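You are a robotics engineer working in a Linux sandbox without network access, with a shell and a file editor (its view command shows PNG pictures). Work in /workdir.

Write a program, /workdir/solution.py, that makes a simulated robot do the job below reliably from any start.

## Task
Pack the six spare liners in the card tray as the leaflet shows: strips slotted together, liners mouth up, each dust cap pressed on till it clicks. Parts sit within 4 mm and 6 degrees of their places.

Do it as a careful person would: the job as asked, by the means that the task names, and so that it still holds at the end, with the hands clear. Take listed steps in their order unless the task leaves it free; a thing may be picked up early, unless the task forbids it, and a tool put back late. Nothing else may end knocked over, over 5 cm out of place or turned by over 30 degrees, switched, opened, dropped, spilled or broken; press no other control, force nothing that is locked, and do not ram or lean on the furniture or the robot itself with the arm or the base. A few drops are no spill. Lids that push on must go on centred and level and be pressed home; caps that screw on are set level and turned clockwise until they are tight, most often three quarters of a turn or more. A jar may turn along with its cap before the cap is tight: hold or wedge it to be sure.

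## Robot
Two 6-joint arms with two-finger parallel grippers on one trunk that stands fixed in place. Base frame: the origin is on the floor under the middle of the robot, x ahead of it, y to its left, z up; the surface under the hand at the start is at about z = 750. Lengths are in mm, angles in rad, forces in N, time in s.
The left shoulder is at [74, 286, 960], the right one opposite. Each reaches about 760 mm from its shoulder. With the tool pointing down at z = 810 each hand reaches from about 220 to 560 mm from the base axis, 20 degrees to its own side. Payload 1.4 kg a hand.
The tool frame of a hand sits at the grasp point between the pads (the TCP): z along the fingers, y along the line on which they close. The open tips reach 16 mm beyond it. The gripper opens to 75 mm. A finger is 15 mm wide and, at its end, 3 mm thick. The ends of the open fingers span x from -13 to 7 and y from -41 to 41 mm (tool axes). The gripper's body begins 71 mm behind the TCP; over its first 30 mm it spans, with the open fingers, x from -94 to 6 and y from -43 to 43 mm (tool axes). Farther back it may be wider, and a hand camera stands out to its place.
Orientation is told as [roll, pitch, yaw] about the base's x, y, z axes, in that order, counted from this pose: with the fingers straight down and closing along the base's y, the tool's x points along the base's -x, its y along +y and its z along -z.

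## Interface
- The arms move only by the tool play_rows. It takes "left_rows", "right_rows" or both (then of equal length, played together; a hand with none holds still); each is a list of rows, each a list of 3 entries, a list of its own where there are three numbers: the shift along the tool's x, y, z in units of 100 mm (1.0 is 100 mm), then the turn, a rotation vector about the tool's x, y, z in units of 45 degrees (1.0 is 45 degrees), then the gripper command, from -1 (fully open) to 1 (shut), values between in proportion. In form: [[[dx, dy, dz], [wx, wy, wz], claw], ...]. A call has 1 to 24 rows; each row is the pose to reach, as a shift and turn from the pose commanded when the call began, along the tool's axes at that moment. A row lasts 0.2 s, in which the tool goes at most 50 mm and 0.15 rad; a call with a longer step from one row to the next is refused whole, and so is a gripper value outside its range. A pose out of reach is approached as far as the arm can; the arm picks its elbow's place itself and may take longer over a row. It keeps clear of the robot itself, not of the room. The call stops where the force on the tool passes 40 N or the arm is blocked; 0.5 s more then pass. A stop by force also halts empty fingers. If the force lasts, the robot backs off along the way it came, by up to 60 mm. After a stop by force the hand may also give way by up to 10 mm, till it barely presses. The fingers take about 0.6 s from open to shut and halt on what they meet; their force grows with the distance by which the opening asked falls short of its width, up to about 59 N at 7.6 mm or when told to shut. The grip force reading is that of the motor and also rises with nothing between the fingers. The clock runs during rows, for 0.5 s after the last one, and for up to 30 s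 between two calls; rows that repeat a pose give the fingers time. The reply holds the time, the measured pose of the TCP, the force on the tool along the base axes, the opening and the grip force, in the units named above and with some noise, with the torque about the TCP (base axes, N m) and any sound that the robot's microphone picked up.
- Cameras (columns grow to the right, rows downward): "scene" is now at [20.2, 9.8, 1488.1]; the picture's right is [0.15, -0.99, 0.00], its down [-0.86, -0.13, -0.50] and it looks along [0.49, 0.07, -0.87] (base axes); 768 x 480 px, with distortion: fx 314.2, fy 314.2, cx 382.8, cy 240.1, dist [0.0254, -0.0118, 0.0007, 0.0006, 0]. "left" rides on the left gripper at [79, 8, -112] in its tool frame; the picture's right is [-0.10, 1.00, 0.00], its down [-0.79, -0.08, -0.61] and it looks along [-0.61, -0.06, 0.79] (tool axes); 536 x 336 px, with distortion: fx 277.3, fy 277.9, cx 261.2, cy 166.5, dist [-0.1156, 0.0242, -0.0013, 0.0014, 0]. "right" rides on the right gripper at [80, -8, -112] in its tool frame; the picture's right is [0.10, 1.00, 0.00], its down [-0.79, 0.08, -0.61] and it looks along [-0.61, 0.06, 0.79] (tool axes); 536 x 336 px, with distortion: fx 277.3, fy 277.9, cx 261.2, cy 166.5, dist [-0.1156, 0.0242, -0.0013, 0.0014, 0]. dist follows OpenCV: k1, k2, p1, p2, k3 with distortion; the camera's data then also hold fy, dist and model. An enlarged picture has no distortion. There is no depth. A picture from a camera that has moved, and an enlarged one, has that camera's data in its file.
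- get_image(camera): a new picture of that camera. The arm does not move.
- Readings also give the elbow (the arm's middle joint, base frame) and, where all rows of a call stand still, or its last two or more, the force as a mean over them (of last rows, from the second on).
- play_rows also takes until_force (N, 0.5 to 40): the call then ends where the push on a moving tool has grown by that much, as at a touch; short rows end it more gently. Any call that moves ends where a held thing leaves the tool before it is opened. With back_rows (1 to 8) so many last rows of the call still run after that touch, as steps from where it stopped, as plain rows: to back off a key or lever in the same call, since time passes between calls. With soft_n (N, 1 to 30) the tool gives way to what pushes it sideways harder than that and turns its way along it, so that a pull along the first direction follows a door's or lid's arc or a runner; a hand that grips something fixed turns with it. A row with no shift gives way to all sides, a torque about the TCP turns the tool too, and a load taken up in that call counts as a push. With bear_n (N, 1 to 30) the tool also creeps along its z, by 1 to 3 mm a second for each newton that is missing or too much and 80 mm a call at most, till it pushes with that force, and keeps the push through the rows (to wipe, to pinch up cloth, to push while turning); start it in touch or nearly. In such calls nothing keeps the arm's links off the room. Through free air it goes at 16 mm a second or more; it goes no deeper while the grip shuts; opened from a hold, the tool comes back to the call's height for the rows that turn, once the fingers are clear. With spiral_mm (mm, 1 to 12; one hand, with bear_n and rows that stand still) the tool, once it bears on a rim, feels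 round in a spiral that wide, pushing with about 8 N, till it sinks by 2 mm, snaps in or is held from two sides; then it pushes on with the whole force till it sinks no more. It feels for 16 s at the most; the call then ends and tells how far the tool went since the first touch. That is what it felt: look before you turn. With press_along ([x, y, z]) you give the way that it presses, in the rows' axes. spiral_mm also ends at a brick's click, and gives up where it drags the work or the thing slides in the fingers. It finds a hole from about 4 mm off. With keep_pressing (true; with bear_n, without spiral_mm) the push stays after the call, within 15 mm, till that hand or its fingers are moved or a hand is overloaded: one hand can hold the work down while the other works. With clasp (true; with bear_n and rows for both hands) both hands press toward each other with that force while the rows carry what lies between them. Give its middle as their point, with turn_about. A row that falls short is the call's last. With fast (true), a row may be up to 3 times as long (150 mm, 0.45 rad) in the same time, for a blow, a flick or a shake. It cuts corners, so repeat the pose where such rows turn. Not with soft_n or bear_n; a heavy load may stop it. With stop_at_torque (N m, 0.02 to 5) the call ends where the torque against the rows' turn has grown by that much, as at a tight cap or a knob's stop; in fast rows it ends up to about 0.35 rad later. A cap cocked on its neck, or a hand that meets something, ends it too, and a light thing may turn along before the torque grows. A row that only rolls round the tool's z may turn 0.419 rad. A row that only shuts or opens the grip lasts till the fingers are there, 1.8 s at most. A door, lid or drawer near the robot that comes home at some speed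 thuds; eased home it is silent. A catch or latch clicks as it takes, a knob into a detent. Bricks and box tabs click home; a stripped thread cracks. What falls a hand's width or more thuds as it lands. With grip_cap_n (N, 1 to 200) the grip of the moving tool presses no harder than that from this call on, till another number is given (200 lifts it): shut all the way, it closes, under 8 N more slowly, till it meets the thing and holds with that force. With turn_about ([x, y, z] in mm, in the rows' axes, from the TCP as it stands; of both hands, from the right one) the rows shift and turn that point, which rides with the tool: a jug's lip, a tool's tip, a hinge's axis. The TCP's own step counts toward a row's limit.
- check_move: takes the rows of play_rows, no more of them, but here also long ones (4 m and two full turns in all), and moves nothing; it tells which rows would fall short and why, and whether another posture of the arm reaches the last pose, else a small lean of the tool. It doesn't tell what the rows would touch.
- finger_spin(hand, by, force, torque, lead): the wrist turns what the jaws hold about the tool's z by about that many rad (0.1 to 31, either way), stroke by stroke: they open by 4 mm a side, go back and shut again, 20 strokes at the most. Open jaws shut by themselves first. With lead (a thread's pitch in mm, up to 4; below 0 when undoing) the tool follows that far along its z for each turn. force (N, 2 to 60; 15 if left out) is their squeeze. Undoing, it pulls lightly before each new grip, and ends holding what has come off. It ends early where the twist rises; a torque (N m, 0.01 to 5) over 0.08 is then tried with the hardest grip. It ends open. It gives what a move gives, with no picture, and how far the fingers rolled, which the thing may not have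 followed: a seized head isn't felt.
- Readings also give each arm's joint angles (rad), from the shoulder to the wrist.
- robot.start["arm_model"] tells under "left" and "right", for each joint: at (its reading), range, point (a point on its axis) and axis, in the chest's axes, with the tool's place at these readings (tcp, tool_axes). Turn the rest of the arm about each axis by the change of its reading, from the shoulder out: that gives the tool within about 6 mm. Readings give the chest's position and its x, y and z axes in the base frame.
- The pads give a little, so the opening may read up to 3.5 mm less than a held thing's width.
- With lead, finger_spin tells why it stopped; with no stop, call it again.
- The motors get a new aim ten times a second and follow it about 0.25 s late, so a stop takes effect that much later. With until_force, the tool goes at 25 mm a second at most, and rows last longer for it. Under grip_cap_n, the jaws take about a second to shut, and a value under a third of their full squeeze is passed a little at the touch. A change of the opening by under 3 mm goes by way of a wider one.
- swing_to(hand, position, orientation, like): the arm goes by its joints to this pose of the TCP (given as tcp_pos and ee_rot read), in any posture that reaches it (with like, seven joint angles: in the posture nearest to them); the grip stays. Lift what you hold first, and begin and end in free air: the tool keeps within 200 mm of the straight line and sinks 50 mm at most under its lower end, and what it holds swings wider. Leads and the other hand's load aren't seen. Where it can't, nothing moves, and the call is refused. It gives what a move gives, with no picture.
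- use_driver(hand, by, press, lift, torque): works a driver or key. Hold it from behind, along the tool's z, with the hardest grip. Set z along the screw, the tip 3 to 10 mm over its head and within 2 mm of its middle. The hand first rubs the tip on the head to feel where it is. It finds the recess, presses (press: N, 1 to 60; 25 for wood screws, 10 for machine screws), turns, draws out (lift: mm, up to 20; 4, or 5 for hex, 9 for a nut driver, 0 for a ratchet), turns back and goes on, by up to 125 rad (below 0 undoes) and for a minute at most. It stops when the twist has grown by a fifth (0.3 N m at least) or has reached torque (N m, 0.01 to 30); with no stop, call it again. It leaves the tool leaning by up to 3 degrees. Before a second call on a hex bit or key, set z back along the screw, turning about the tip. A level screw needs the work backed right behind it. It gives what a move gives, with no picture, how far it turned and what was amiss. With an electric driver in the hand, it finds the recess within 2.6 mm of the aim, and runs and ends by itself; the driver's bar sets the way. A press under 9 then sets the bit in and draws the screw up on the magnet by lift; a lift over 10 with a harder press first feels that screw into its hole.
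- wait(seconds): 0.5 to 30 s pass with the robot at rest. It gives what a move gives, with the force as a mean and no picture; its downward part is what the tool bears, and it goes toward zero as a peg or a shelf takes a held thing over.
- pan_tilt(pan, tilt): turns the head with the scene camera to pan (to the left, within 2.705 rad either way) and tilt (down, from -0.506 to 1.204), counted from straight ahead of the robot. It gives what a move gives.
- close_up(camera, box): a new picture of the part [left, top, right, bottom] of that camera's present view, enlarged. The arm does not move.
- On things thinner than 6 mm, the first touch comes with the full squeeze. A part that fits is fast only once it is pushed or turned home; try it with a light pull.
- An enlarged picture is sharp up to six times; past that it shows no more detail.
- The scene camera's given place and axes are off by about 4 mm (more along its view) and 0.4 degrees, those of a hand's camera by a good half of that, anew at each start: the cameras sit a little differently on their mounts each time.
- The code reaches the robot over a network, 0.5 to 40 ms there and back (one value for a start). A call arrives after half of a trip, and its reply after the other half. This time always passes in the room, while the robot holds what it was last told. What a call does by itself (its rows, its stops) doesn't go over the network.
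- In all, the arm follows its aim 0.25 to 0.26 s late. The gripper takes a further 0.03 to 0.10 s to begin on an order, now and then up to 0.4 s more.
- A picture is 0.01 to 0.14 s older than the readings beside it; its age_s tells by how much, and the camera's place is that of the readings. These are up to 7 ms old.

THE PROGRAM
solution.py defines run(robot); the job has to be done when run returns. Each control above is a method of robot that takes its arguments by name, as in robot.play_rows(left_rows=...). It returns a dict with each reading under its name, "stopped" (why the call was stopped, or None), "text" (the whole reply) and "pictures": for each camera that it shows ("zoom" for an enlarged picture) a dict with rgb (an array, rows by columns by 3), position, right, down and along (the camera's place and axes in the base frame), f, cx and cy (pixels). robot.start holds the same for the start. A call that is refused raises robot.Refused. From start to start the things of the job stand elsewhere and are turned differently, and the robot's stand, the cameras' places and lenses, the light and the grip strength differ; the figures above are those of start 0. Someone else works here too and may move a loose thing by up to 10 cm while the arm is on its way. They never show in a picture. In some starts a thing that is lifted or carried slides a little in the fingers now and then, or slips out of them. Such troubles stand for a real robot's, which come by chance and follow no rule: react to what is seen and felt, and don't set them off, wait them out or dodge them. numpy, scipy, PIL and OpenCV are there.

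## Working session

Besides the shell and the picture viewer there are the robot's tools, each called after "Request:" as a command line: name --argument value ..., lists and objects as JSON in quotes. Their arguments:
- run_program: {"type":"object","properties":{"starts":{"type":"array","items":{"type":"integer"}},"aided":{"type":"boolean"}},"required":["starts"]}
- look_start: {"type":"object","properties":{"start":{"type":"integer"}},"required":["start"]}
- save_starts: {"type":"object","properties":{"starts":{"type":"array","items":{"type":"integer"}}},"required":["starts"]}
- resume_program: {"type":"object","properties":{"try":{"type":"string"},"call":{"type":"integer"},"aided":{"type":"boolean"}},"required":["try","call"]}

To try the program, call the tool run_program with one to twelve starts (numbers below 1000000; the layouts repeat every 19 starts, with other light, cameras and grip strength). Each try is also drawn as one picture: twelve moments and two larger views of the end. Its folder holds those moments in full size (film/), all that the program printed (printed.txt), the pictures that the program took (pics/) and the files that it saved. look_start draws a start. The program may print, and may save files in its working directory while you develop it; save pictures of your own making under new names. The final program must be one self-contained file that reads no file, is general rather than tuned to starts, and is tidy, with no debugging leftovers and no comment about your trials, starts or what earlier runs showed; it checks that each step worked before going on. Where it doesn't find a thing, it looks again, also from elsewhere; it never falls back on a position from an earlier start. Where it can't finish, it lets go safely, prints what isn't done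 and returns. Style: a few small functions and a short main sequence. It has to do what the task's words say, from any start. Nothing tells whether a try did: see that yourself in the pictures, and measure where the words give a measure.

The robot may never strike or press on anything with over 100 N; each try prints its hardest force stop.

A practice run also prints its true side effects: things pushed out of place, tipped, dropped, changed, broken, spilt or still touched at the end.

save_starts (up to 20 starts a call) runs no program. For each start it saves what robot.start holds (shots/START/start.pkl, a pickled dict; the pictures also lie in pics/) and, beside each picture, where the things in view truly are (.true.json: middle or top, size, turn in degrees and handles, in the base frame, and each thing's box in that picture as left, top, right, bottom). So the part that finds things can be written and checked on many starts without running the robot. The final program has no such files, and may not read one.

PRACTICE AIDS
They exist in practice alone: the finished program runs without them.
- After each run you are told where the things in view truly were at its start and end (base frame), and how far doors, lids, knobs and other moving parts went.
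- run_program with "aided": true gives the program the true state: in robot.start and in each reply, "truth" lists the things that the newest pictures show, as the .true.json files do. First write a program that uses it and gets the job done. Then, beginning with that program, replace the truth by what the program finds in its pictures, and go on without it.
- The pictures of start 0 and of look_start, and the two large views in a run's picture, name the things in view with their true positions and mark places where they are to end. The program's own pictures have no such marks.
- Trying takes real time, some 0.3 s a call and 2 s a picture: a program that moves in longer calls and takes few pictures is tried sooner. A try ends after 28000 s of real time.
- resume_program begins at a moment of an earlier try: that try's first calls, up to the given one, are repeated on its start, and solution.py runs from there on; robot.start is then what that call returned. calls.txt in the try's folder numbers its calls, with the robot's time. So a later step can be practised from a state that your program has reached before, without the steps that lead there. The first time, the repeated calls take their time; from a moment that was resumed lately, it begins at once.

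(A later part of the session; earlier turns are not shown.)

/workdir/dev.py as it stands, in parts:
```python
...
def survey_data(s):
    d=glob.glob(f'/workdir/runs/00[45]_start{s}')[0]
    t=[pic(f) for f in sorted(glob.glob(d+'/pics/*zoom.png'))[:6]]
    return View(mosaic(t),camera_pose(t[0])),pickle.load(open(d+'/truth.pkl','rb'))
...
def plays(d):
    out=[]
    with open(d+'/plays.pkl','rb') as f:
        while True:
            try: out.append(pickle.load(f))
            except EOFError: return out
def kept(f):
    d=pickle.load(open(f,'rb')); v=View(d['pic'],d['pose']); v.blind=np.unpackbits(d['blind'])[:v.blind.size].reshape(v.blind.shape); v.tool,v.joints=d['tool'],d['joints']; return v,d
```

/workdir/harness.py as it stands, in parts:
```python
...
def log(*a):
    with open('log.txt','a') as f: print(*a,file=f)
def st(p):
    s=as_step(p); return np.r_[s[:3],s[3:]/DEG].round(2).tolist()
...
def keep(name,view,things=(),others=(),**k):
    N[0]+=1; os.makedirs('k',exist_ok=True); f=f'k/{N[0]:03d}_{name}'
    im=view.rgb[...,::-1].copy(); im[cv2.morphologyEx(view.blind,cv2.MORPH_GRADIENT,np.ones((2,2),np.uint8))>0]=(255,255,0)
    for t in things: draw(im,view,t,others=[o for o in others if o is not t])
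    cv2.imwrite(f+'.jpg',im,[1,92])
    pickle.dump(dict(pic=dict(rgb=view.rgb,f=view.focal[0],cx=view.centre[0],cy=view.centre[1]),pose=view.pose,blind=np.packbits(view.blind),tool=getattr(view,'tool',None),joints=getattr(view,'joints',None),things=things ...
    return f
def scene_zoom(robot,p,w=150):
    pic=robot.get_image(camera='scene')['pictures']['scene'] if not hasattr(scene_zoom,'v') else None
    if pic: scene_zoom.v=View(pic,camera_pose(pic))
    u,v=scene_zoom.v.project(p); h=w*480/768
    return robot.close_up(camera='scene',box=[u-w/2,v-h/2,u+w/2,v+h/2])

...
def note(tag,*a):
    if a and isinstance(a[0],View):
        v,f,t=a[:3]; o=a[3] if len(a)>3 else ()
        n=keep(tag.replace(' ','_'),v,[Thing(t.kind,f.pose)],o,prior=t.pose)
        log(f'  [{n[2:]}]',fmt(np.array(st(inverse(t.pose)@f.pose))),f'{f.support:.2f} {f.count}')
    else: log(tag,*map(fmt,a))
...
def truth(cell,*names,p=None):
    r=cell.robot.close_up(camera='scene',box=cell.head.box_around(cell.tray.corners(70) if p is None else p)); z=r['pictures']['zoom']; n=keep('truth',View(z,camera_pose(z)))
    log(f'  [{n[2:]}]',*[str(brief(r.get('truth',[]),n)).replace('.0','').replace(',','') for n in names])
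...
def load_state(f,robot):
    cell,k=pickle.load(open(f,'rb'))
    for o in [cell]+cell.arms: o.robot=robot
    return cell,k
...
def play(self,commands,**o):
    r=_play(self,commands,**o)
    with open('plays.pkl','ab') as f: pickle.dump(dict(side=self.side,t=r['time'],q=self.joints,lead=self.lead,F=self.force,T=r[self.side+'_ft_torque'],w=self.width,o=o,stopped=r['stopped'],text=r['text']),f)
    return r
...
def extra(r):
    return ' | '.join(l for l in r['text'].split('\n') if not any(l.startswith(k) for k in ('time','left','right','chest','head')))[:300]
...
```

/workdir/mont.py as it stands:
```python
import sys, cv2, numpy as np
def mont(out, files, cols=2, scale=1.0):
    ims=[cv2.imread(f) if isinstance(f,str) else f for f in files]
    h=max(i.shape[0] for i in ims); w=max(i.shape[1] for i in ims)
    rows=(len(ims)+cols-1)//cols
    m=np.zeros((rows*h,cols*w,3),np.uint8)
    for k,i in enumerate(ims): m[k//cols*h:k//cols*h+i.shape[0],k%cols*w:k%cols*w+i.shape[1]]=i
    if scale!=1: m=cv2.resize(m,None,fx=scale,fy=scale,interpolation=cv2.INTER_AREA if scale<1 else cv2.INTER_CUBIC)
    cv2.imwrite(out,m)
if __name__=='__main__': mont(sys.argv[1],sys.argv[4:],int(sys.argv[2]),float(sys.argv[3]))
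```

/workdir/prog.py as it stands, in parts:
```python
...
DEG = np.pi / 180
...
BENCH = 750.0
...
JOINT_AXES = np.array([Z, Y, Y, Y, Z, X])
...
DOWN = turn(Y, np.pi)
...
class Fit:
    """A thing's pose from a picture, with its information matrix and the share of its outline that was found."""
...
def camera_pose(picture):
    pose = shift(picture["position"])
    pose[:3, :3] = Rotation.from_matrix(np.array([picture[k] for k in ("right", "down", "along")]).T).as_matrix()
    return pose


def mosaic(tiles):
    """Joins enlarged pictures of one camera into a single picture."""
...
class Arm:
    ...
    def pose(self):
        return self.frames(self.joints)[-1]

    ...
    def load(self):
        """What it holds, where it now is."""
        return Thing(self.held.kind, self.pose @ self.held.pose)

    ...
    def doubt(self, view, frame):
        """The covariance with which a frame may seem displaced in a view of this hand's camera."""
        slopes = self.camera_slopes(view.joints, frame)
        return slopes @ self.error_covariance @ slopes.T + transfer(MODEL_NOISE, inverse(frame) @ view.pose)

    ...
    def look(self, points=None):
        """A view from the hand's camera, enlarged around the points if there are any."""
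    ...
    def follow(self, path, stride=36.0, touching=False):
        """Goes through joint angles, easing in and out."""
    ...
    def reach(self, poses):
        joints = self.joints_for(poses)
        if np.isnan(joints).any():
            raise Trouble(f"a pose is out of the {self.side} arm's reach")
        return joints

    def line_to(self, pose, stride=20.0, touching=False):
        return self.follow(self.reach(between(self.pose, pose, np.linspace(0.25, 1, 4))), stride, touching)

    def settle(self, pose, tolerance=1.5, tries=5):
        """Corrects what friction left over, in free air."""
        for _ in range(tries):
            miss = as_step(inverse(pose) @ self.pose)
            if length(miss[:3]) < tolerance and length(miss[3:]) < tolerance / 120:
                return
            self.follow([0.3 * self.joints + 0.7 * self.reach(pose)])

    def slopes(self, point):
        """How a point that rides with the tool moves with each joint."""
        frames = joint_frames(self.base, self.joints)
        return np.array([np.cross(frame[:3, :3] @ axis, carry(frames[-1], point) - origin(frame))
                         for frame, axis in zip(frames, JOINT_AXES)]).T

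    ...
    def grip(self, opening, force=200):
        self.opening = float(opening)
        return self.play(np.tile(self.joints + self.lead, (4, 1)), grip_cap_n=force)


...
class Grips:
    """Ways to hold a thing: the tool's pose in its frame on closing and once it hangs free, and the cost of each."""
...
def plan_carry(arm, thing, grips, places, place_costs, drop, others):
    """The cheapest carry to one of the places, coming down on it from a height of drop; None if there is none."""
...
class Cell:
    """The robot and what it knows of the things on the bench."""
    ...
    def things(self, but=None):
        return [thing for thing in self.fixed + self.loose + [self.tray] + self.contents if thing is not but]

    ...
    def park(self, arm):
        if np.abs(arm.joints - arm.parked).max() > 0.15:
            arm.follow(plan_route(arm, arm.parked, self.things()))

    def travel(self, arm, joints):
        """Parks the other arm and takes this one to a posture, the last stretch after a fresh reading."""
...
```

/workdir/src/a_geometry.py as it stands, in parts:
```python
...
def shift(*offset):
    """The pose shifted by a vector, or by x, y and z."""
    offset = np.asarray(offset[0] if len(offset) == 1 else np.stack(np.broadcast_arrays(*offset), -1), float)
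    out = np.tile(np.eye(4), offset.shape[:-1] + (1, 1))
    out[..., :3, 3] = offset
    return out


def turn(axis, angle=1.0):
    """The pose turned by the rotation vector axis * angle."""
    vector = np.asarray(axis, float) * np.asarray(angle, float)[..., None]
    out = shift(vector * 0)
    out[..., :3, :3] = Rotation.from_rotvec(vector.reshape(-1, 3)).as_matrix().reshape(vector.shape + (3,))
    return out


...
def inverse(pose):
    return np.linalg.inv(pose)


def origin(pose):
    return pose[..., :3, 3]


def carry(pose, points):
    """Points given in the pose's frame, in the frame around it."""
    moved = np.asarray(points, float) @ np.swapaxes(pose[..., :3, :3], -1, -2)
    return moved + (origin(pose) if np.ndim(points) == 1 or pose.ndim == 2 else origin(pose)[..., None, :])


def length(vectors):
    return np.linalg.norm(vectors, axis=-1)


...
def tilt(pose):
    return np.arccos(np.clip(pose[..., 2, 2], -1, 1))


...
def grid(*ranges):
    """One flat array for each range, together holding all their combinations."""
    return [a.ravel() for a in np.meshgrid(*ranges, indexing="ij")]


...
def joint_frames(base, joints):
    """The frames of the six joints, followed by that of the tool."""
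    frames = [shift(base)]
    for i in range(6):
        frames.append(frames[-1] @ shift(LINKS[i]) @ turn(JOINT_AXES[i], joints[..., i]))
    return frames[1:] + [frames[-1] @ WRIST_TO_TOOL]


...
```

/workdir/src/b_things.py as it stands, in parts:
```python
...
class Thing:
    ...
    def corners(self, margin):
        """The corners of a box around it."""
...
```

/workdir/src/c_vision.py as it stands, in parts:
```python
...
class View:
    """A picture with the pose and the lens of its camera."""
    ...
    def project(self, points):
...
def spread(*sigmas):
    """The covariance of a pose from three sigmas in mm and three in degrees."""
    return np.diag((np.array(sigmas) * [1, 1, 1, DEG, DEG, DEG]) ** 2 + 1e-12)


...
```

```bash
cd /workdir
cat > t.py <<'E'
from dev import *
np.set_printoptions(precision=2)
P=plays('runs/022_start3')+plays('runs/021_start3')
P=[p for p in P if p['side']=='left' and not p['stopped']]
A=[];B=[]
for p in P:
    fr=joint_frames(np.array([60,300,960.]),p['q']); tcp=origin(fr[-1])
    ax=np.array([f[:3,:3]@a for f,a in zip(fr,JOINT_AXES)]); J=np.array([np.cross(a,tcp-origin(f)) for f,a in zip(fr,ax)])/1000
    A.append(p['lead']);B.append(J@p['F']+ax@np.array(p['T']))
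A=np.array(A);B=np.array(B)
for j in range(6):
    k=np.polyfit(A[:,j],B[:,j],1); print(j,k,np.std(B[:,j]),np.std(B[:,j]-np.polyval(k,A[:,j])))
print(P[-1]['text'])
E
python3 t.py
```

```text
0 [-15.61  -0.02] 0.3750150859394793 0.3710224870797947
1 [-4.86  0.14] 0.6588762389205033 0.6554699175896276
2 [-43.71   0.36] 1.0109736767055575 0.8322363990333704
3 [6.42 0.18] 0.6721628542501583 0.6675805354726098
4 [-1.82 -0.01] 0.12150927058113248 0.12056600286321434
5 [-2.3  -0.01] 0.08721440790433431 0.08564254660735943
time: 517.1
left_tcp_pos: [286.2, 21.0, 878.5]
left_ee_rot: [-0.042, -0.501, -0.562]
left_force: [0.1, -0.3, 1.3]
left_mean force: [-0.2, 0.09, 1.61]
left_ft_torque: [0.06, 0.02, 0.01]
left_gripper_width: 41.8
left_finger_force: 3.8
left_joint angles: [0.909, 0.14, 0.0, 2.126, 0.387, 1.695, 0.305]
left_elbow: [95.1, 255.0, 1221.0]
right_tcp_pos: [82.5, -572.6, 1092.5]
right_ee_rot: [0.014, -0.625, -1.469]
right_force: [0.6, -0.6, -0.4]
right_mean force: [0.26, -0.34, 0.12]
right_ft_torque: [0.0, 0.01, -0.03]
right_gripper_width: 74.9
right_finger_force: 0.1
right_joint angles: [-1.504, -0.314, 0.0, 1.709, 1.124, 1.536, -0.03]
right_elbow: [55.9, -237.9, 1211.1]
left joints allow a turn about the tool's z of: [2.443, -1.745]
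chest position: [-0.1, -0.1, 959.9]
chest axes: [[1.0, 0.0, 0.0], [0.0, 1.0, 0.0], [0.0, 0.0, 1.0]]
head pan, tilt: [0.002, 0.948]
```

```bash
cd /workdir && cat > solution.py <<'E'
import sys; sys.path.insert(0,'/workdir')
from harness import *
SPINS=np.arange(-180,180,15)*DEG
def grips_at(h,d):
    spin,pitch=grid(SPINS,np.arange(-50,11,5)*DEG)
    return Grips(shift(0,0,h)@turn(Z,spin)@turn(Y,pitch)@DOWN@shift(0,0,-d),(pitch+.0)**2)
K=np.array([80,80,80,10,10,10.])*1000
def run(robot):
    cell,_=load_state('/workdir/runs/022_start3/liners.pkl',robot); L,R=cell.arms
    caps=sorted([t for t in cell.loose if t.kind=='cap'],key=lambda t:length(origin(t.pose)-R.base))
    liners=sorted([t for t in cell.packed if t.kind=='liner'],key=lambda t:length(origin(cell.tray.pose@t.pose)-R.base))
    arm=R
    def tl(p,name):
        r=scene_zoom(robot,p,130); z=r['pictures']['zoom']; keep('z',View(z,camera_pose(z))); T=[t for t in r['truth'] if name in t['name']]; t=min(T,key=lambda t:length(t['centre']-p)); return np.array(t['centre']),t['tilt']
    for n,(t,lin) in enumerate(list(zip(caps,liners))[:4]):
        seat=cell.tray.pose@lin.pose@shift(0,0,118)
        plan=plan_carry(arm,t,grips_at(9.5,11),seat@turn(Z,SPINS),0,40,cell.things(but=t))
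        if not plan: note('NOPLAN',n); continue
        note('PLAN',n,origin(t.pose),plan.cost,plan.holding[:3,2])
        arm.opening=66
        cell.travel(arm,arm.reach(t.pose@plan.closing@shift(0,0,-45)))
        v=arm.look(t.corners(15)); f=Fit(v,t,arm.doubt(v,t.pose)+spread(3,3,.5,.1,.1,.1)); note('cap',v,f,t)
        grasp=f.pose@plan.closing
        arm.line_to(grasp@shift(0,0,-10),10); arm.line_to(grasp,3); arm.settle(grasp,1.5)
        r=arm.grip(0,30); note('grip',arm.width,r['right_finger_force'],extra(r))
        arm.held=Thing('cap',inverse(plan.holding)); cell.loose.remove(t)
        arm.line_to(shift(0,0,35)@grasp,10)
        cell.travel(arm,arm.reach(shift(0,0,30)@plan.place@plan.holding))
        liner=Thing('liner',plan.place@shift(0,0,-118))
        v=arm.look(np.vstack([arm.load.corners(5),Thing('cap',plan.place).corners(8)]))
        f=Fit(v,arm.load,spread(3,1,3,1,4,.1)); note('held',v,f,arm.load); arm.held.pose=inverse(arm.pose)@f.pose
        g=Fit(v,liner,arm.doubt(v,liner.pose)+spread(3,3,.5,.1,.1,.1),[arm.load]); note('lip',v,g,liner,[arm.load])
        c,ct=tl(carry(f.pose,7.5*Z),'yellow'); l,lt=tl(carry(g.pose,62*Z),'glass'); note('seen',carry(f.pose,7.5*Z)-carry(g.pose,125*Z),'true',c-l-62.5*Z,ct,lt,tilt(f.pose)/DEG)
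        top=g.pose@shift(0,0,125); grip=inverse(arm.held.pose)
        def show(tag,r): note(tag,np.array(st(inverse(top)@arm.load.pose)),arm.force,arm.width,extra(r))
        arm.line_to(top@shift(0,0,6)@grip,4); arm.settle(top@shift(0,0,5)@grip,1.2)
        show('touch',arm.line_to(top@shift(0,0,-8)@grip,2,True)); note('true',*tl(origin(top),'yellow'))
        if n%2==0:
            lead=arm.lead.copy(); q=arm.joints
            for F in (5,10,15,20,25,30):
                want=q+lead+arm.slopes(origin(arm.held.pose)).T@(-F*Z)/K
                r=arm.play(np.linspace(arm.joints+arm.lead,want,6)[1:]); show(f'F{F}',r)
                if 'click' in r['text'] or r['stopped']: break
        else:
            for F in (5,12,20,28):
                r=arm.play(np.tile(arm.joints+arm.lead,(15,1)),bear_n=F,press_along=(-arm.pose[2,:3]).tolist()); show(f'B{F}',r)
                if 'click' in r['text'] or r['stopped']: break
        note('true',*tl(origin(top),'yellow'))
        if n%2==0: show('relax',arm.play(np.linspace(arm.joints+arm.lead,arm.joints,8)[1:]))
        else: arm.lead*=0; show('still',arm.play(np.tile(arm.joints,(3,1))))
        show('open',arm.grip(50)); arm.held=None; arm.line_to(shift(0,0,40)@arm.pose,10); note('lead',arm.lead/DEG,*tl(origin(top),'yellow')); cell.packed.append(Thing('cap',lin.pose@shift(0,0,115)))
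    cell.park(R); truth(cell,'yellow','tray')
E
```

```text
(no output)
```

Request:
resume_program --try "022_start3" --call 369 --aided true

```text
start 3: the program ran to its end; ended at 840 s after 122 calls; force stops 1, the hardest at 40 N; side effects: none; picture: runs/023_start3/film.png
truly, at the start (base frame, mm): brown card tray middle [446.0, 33.0, 777.0], turned -89.0 degrees; long card strip middle [560.0, -220.0, 789.0], turned -90.0 degrees; short card strip middle [470.0, -220.0, 789.0], turned -90.0 degrees; short card strip middle [515.0, -220.0, 789.0], turned -90.0 degrees; spare glass liner middle [290.0, 510.0, 812.0], turned 161.0 degrees; spare glass liner middle [291.0, 37.0, 812.0], turned 177.0 degrees; spare glass liner middle [302.0, 342.0, 812.0], turned -174.0 degrees; spare glass liner middle [318.0, 224.0, 812.0], turned -145.0 degrees; spare glass liner middle [698.0, 388.0, 812.0], turned -136.0 degrees; spare glass liner middle [586.0, 70.0, 812.0], turned -116.0 degrees; yellow dust cap middle [267.0, -46.0, 758.0], turned -11.0 degrees; yellow dust cap middle [447.0, -374.0, 758.0], turned 19.0 degrees; yellow dust cap middle [333.0, -240.0, 758.0], turned -100.0 degrees; yellow dust cap middle [594.0, -74.0, 758.0], turned -48.0 degrees; yellow dust cap middle [307.0, -124.0, 758.0], turned 64.0 degrees; yellow dust cap middle [316.0, -307.0, 758.0], turned -159.0 degrees
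truly, at the end (base frame, mm): brown card tray middle [432.0, -17.0, 777.0], turned -90.0 degrees; long card strip middle [432.0, -17.0, 787.0], turned -90.0 degrees; short card strip middle [432.0, -49.0, 787.0], turned 180.0 degrees; short card strip middle [432.0, 15.0, 787.0], turned 180.0 degrees; spare glass liner middle [465.0, 46.0, 816.0], turned -13.0 degrees; spare glass liner middle [398.0, -82.0, 818.0], turned 180.0 degrees; spare glass liner middle [398.0, 47.0, 818.0], turned -150.0 degrees; spare glass liner middle [396.0, -19.0, 818.0], turned 128.0 degrees; spare glass liner middle [465.0, -80.0, 816.0], turned 168.0 degrees; spare glass liner middle [466.0, -19.0, 816.0], turned -112.0 degrees; yellow dust cap middle [446.0, 166.0, 758.0], turned 64.0 degrees; yellow dust cap middle [447.0, -374.0, 758.0], turned 19.0 degrees; yellow dust cap middle [431.0, 13.0, 828.0], turned -76.0 degrees; yellow dust cap middle [596.0, -76.0, 758.0], turned -49.0 degrees; yellow dust cap middle [607.0, -31.0, 758.0], turned -62.0 degrees; yellow dust cap middle [398.0, -90.0, 878.0], turned -164.0 degrees
```

```bash
cd /workdir && cut -c1-330 runs/023_start3/log.txt; python3 mont.py v/a.png 4 0.7 runs/023_start3/k/*cap.jpg runs/023_start3/k/*held.jpg runs/023_start3/k/*lip.jpg
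```

```text
PLAN 0 [316.0 -307.0 750.0] 0.00 [-0.0 0.0 -1.0]
  [001_cap] [2.4 -1.1 2.3 0.1 -0.1 -0.0] 0.81 71
grip 37.90 26.90 
  [002_held] [0.3 1.4 3.8 0.3 -0.2 -0.0] 0.75 48
  [003_lip] [1.3 1.7 0.6 -0.0 -0.1 -0.0] 0.87 27
seen [1.2 1.0 34.3] true [2.0 -1.0 30.5] 1 0 0.50
touch [-0.8 -0.9 -5.7 -0.0 0.1 0.0] [-0.8 -0.1 3.9] 37.90 heard: snap
true [412.0 -62.0 877.0] 1
F5 [-0.4 -0.2 -6.5 0.2 0.0 0.0] [-0.4 -0.1 8.2] 37.90 
F10 [-0.2 -0.2 -7.5 0.2 0.0 -0.1] [0.6 -0.4 12.7] 37.90 
F15 [0.2 0.1 -8.0 0.2 -0.1 -0.1] [0.0 1.0 18.3] 37.90 
F20 [1.7 1.6 -10.2 0.5 -0.5 -0.1] [1.1 -0.1 22.3] 37.90 
F25 [1.5 1.7 -11.2 0.6 -0.6 -0.2] [2.1 0.6 27.1] 37.90 
F30 [3.1 2.0 -15.4 0.8 -1.1 -0.2] [-0.5 0.1 29.8] 37.90 
true [413.0 -62.0 876.0] 1
relax [-1.6 -1.2 -5.8 -0.3 0.1 -0.5] [3.1 1.0 4.4] 37.90 
open [0.0 -0.2 -8.7 0.1 -0.3 -0.4] [-0.3 -0.4 0.4] 49.90 
lead [0.1 -0.7 -0.4 0.4 -0.1 -0.1] [414.0 -61.0 877.0] 0
PLAN 1 [333.0 -240.0 750.0] 0.04 [0.2 0.1 -1.0]
  [009_cap] [-1.8 0.7 4.5 0.0 0.0 -0.0] 0.97 85
grip 37.90 26.70 
  [010_held] [-0.3 0.0 0.6 0.4 -4.8 -0.0] 0.81 52
  [011_lip] [-0.8 -1.1 -0.9 -0.2 0.1 0.0] 0.00 0
seen [1.8 0.4 32.6] true [-2.0 2.0 27.5] 1 0 4.76
touch [0.8 0.8 5.6 0.5 -0.3 -0.2] [0.1 1.8 8.0] 37.90 
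true [410.0 5.0 888.0] 4
B5 [0.9 1.6 5.6 0.7 -0.2 -0.2] [0.9 0.9 7.6] 37.90 
B12 [3.1 3.4 4.7 1.7 -0.9 -0.2] [-0.7 0.9 11.9] 37.90 
B20 [4.8 6.9 3.5 3.8 -2.0 -0.1] [-3.4 -1.4 18.1] 37.90 
B28 [6.2 11.6 -0.4 6.0 -3.6 -0.2] [-7.2 -1.8 26.7] 38.40 
true [421.0 5.0 887.0] 2
still [6.4 12.5 -0.4 6.3 -3.7 -0.1] [-5.6 -2.3 24.9] 38.40 
open [4.6 17.4 -0.1 7.5 -3.6 0.1] [-5.2 -1.0 25.1] 49.70 
lead [0.2 -0.7 -0.4 0.4 -0.4 0.4] [416.0 -60.0 877.0] 0
PLAN 2 [307.0 -124.0 750.0] 0.07 [0.2 0.2 -1.0]
  [017_cap] [3.2 1.5 3.7 0.3 -0.3 -0.1] 0.70 62
grip 38.40 27.50 
  [018_held] [-2.7 -3.2 3.1 1.6 0.9 -0.0] 0.76 51
  [019_lip] [8.1 11.8 2.3 0.6 -0.4 0.0] 0.00 0
seen [-13.1 -10.8 31.6] true [11.0 28.0 31.5] 2 0 1.66
touch [-1.6 -2.1 -10.6 -0.5 0.4 -0.0] [1.8 0.0 1.3] 38.40 
true [484.0 -51.0 875.0] 0
F5 [-5.7 -6.0 -25.0 -1.9 1.8 0.0] [-1.2 -0.2 2.2] 38.20 
F10 [-5.4 -4.1 -37.8 -2.0 2.3 0.1] [-2.2 -0.1 1.0] 38.20 
F15 [-5.2 -4.6 -44.6 -1.9 2.7 -0.0] [0.0 -0.1 4.0] 38.20 
F20 [-5.9 -5.0 -52.2 -2.0 3.3 -0.1] [2.0 0.4 6.1] 38.20 
F25 [-3.1 -4.6 -60.7 -1.7 3.6 -0.4] [-0.8 -0.8 9.5] 38.20 
F30 [-3.7 -4.9 -63.4 -1.8 3.8 -0.4] [2.9 0.3 13.9] 38.20 
true [487.0 -54.0 825.0] 9
relax [-0.1 -4.3 -62.7 -1.3 3.4 -0.7] [-2.1 -1.6 1.4] 38.20 
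open [1.9 -5.3 -62.1 -1.3 3.2 -0.9] [2.0 0.5 0.7] 50.20 
lead [0.2 -0.7 -0.4 0.4 0.1 0.0] [410.0 6.0 835.0] 146
PLAN 3 [267.0 -46.0 750.0] 0.16 [-0.2 0.3 -0.9]
  [025_cap] [-0.3 3.1 5.3 0.5 0.3 -0.0] 0.67 58
grip 38.60 28.00 
  [026_held] [0.5 0.0 3.8 0.2 1.0 0.0] 0.95 60
  [027_lip] [8.3 -13.4 -2.6 -0.2 -0.1 0.0] 0.38 27
seen [10.8 10.6 36.6] true [36.0 36.0 28.5] 1 11 1.19
touch [1.4 -0.7 -6.1 0.1 0.0 -0.1] [-0.4 0.8 -0.8] 38.60 
true [399.0 60.0 873.0] 1
B5 [-3.3 7.1 -37.0 2.1 1.4 -0.1] [0.5 1.0 1.4] 38.60 
B12 [-9.5 8.0 -52.4 2.7 2.7 0.4] [-0.8 1.1 12.7] 38.40 
B20 [-12.7 11.6 -56.8 4.0 3.7 0.5] [-4.1 -1.3 18.5] 38.40 
B28 [-25.6 36.4 -67.5 9.8 6.1 0.9] [-7.9 -2.8 23.0] 38.40 
true [424.0 14.0 828.0] 180
still [-26.7 38.4 -68.2 10.3 6.4 0.9] [-7.5 -2.7 22.6] 38.40 
open [-29.4 42.9 -68.6 11.2 6.6 0.7] [0.7 1.6 0.7] 50.40 stops so far: 1, the hardest at 40 N | stopped in row 1 (right hand): the force on the tool passed its limit at 40 N (the readings are from after the stop); the commanded pose is now the measured one
lead [0.0 -0.7 -0.4 0.4 -0.1 0.1] [431.0 13.0 828.0] 179
  [033_truth] [([446 166 758] 64 180) ([447 -374 758] 19 0) ([431 13 828] -76 179) ([596 -76 758] -49 0) ([607 -31 758] -62 0) ([398 -90 878] -164 7)] [([432 -17 777] -90 0)]
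```

View /workdir/v/a.png

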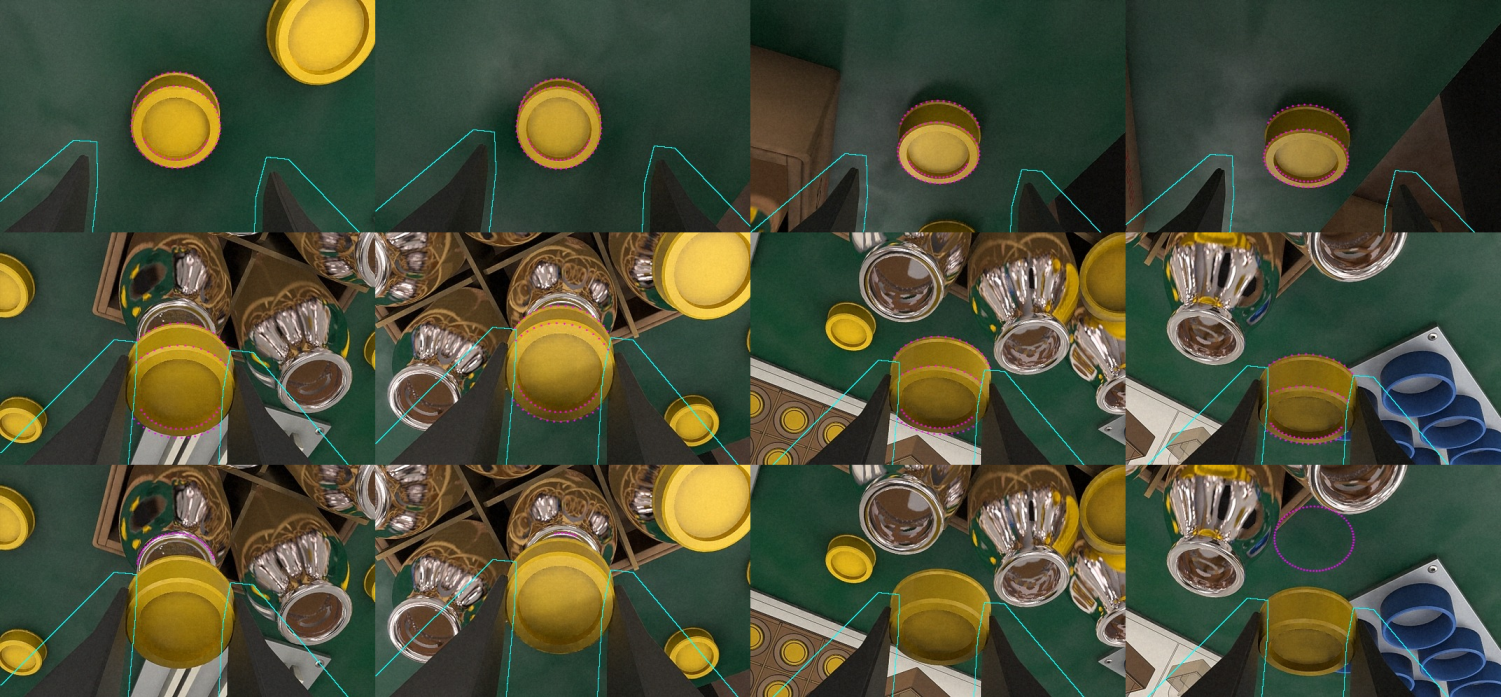

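```bash
cd /workdir
cat > t.py <<'E'
from dev import *
ims=[]
for n in ('018_held','026_held','009_cap','025_cap'):
    v,d=kept(f'runs/023_start3/k/{n}.pkl'); print(v.focal, v.rgb.shape)
    ims.append(cv2.resize(np.clip(v.rgb[...,::-1]*1.3,0,255).astype(np.uint8),None,fx=1.8,fy=1.8,interpolation=cv2.INTER_CUBIC))
cv2.imwrite('v/a.png',np.vstack([np.hstack(ims[:2]),np.hstack(ims[2:])]))
E
python3 t.py
```

```text
[526.5 526.5] (332, 536, 3)
[523.7 523.7] (332, 536, 3)
[545.4 545.4] (332, 536, 3)
[556.3 556.3] (332, 536, 3)
```

View /workdir/v/a.png

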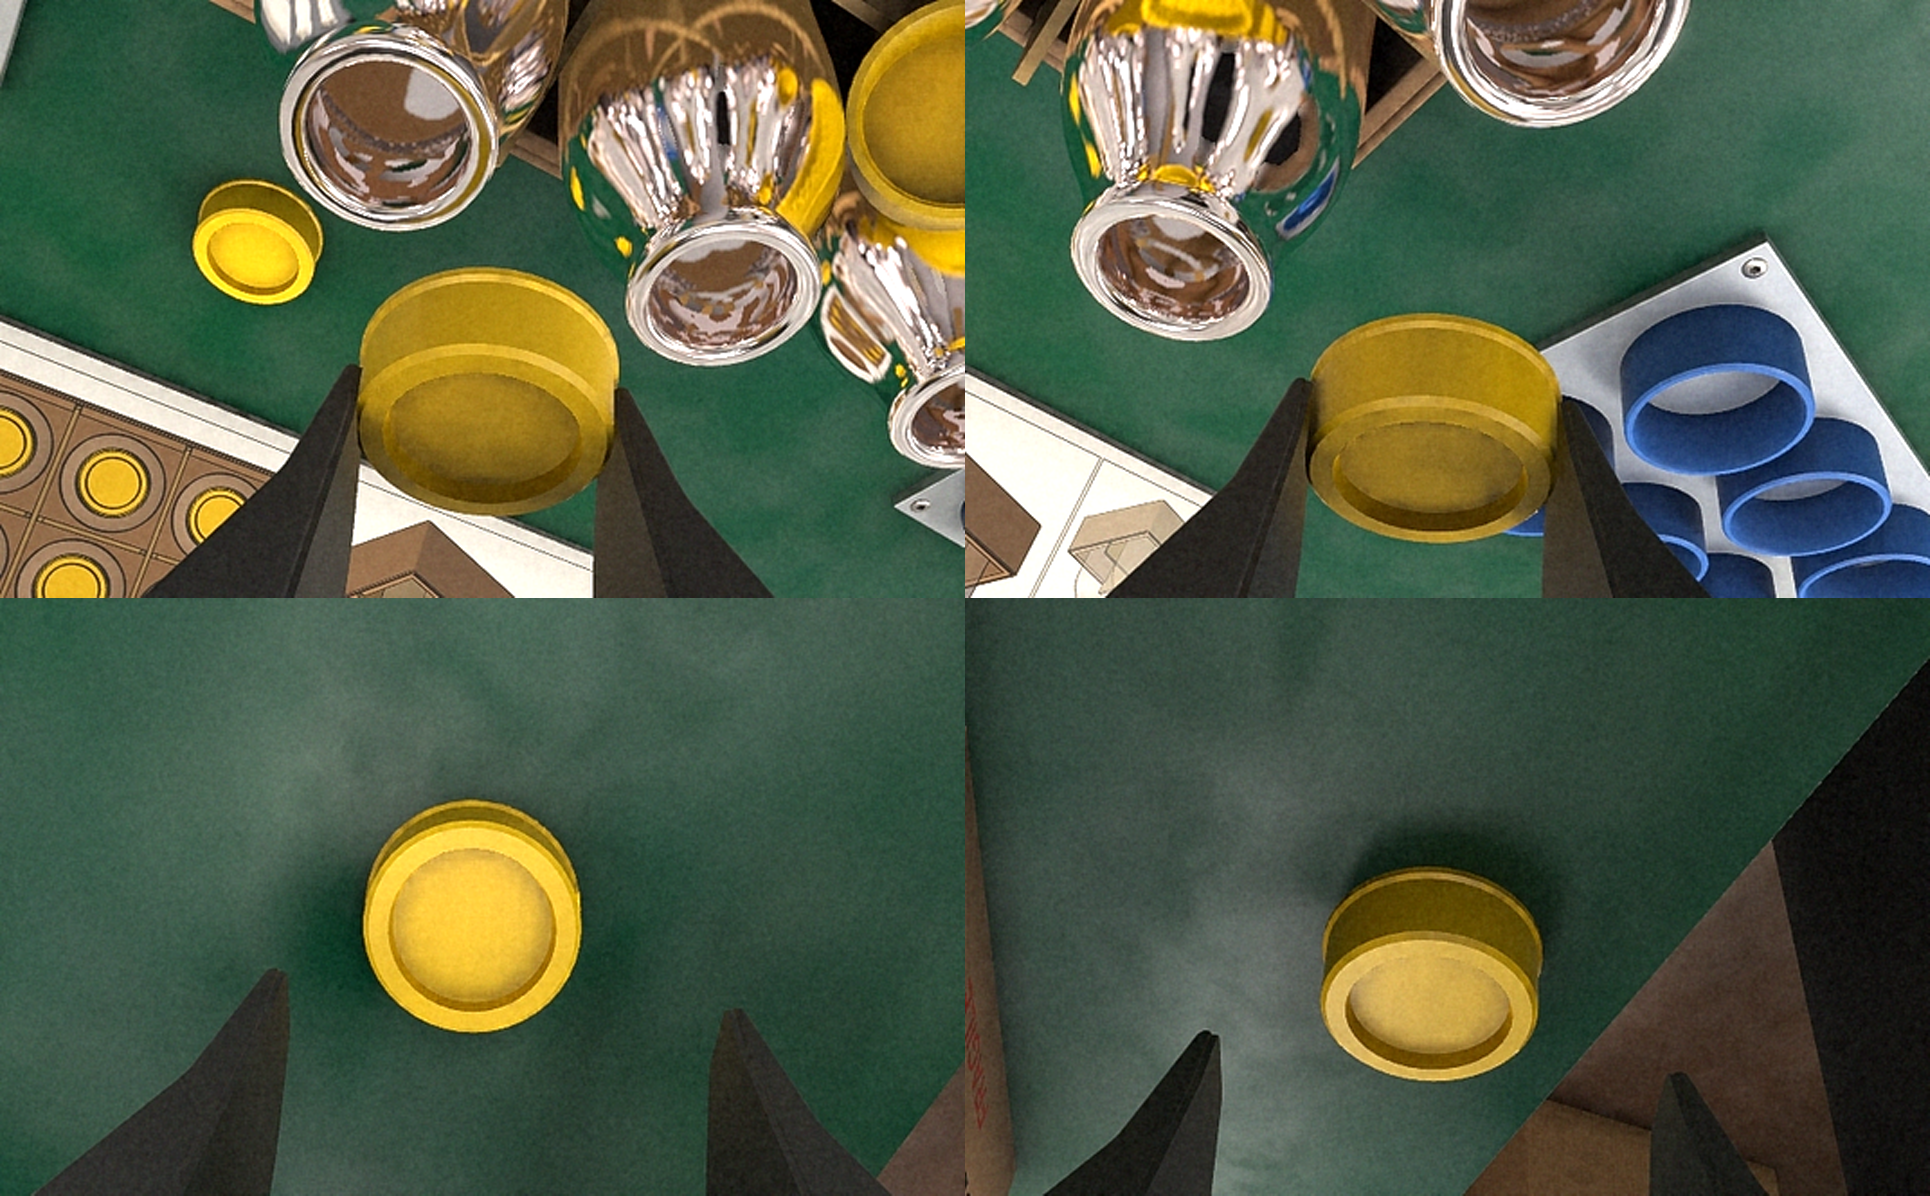

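```bash
cd /workdir && cat > t.py <<'E'
from dev import *
ims=[]
for s in (10,7,5,12):
    v,T=survey_data(s); print(v.focal,v.rgb.shape,v.eye)
    ims.append(v.rgb[60:700,:980,::-1])
cv2.imwrite('v/a.png',np.vstack([np.hstack(ims[:2]),np.hstack(ims[2:])]))
E
python3 t.py; grep -n "close_up\|pan_tilt" -r runs/004_start10/*.py runs/005_start10/*.py 2>/dev/null | head -5
```

```text
[1474.3 1474.3] (848, 2051, 3) [  27.4    0.  1495.4]
[1369.2 1369.2] (848, 2049, 3) [  27.4    0.1 1495.3]
[1225.1 1225.1] (848, 2049, 3) [  27.5   -0.  1495.4]
[1228.3 1228.3] (847, 2047, 3) [  27.4    0.1 1495.3]
runs/004_start10/solution.py:6:    r=robot.pan_tilt(pan=0.0,tilt=0.95)
runs/004_start10/solution.py:16:            robot.close_up(camera='scene',box=[u,v,u+208,v+130])
runs/004_start10/solution.py:20:        r=robot.close_up(camera='scene',box=[u-w/2,v-h/2,u+w/2,v+h/2])
runs/004_start10/solution.py:22:    r=robot.close_up(camera='scene',box=[300,150,400,350])
```

View /workdir/v/a.png

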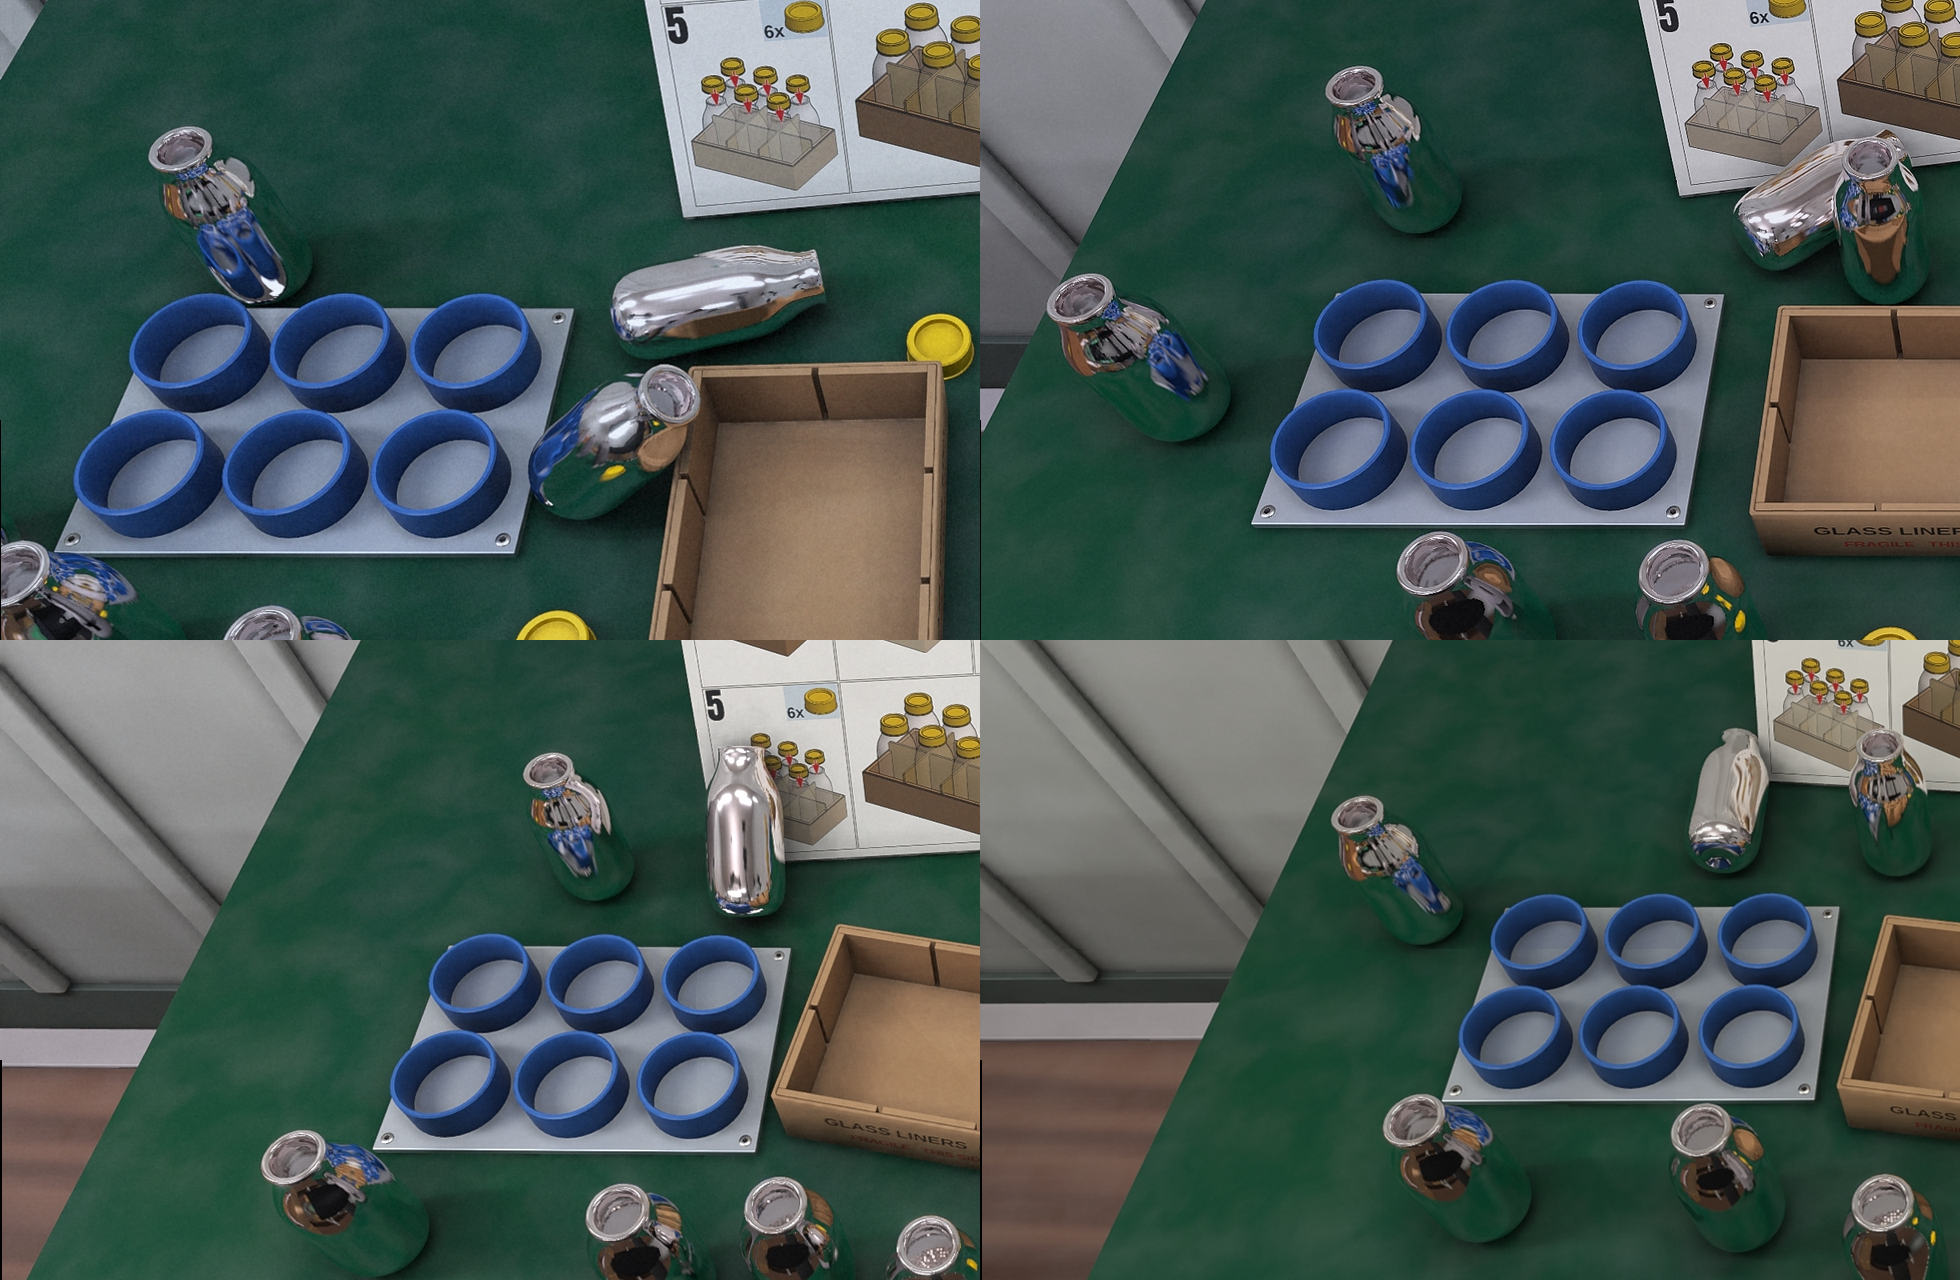

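```bash
cd /workdir && cat > solution.py <<'E'
import sys; sys.path.insert(0,'/workdir')
from harness import *
def run(robot):
    cell=Cell(robot)
    for a in cell.arms: a.follow([np.r_[a.joints[0],a.parked[1:]],a.parked])
    robot.pan_tilt(pan=0.12,tilt=0.95)
    r=robot.get_image(camera='scene'); p=r['pictures']['scene']; head=View(p,camera_pose(p))
    px=np.clip(head.project([(200,680,BENCH),(280,680,BENCH+125),(820,680,BENCH+125),(190,-560,BENCH),(800,-450,BENCH)]),0,[768,480])
    lo,hi=px.min(0),px.max(0); size=np.array([1.6,1])*max((hi-lo)/[3*1.6,2])*1.06
    tiles=[robot.close_up(camera='scene',box=[u,v,u+size[0],v+size[1]])['pictures']['zoom'] for u in np.linspace(lo[0],hi[0]-size[0],3) for v in (lo[1],hi[1]-size[1])]
    m=mosaic(tiles); pickle.dump((m,camera_pose(p),r['truth']),open('survey.pkl','wb')); log(lo,hi,size,m['f'],m['rgb'].shape)
E
```

```text
(no output)
```

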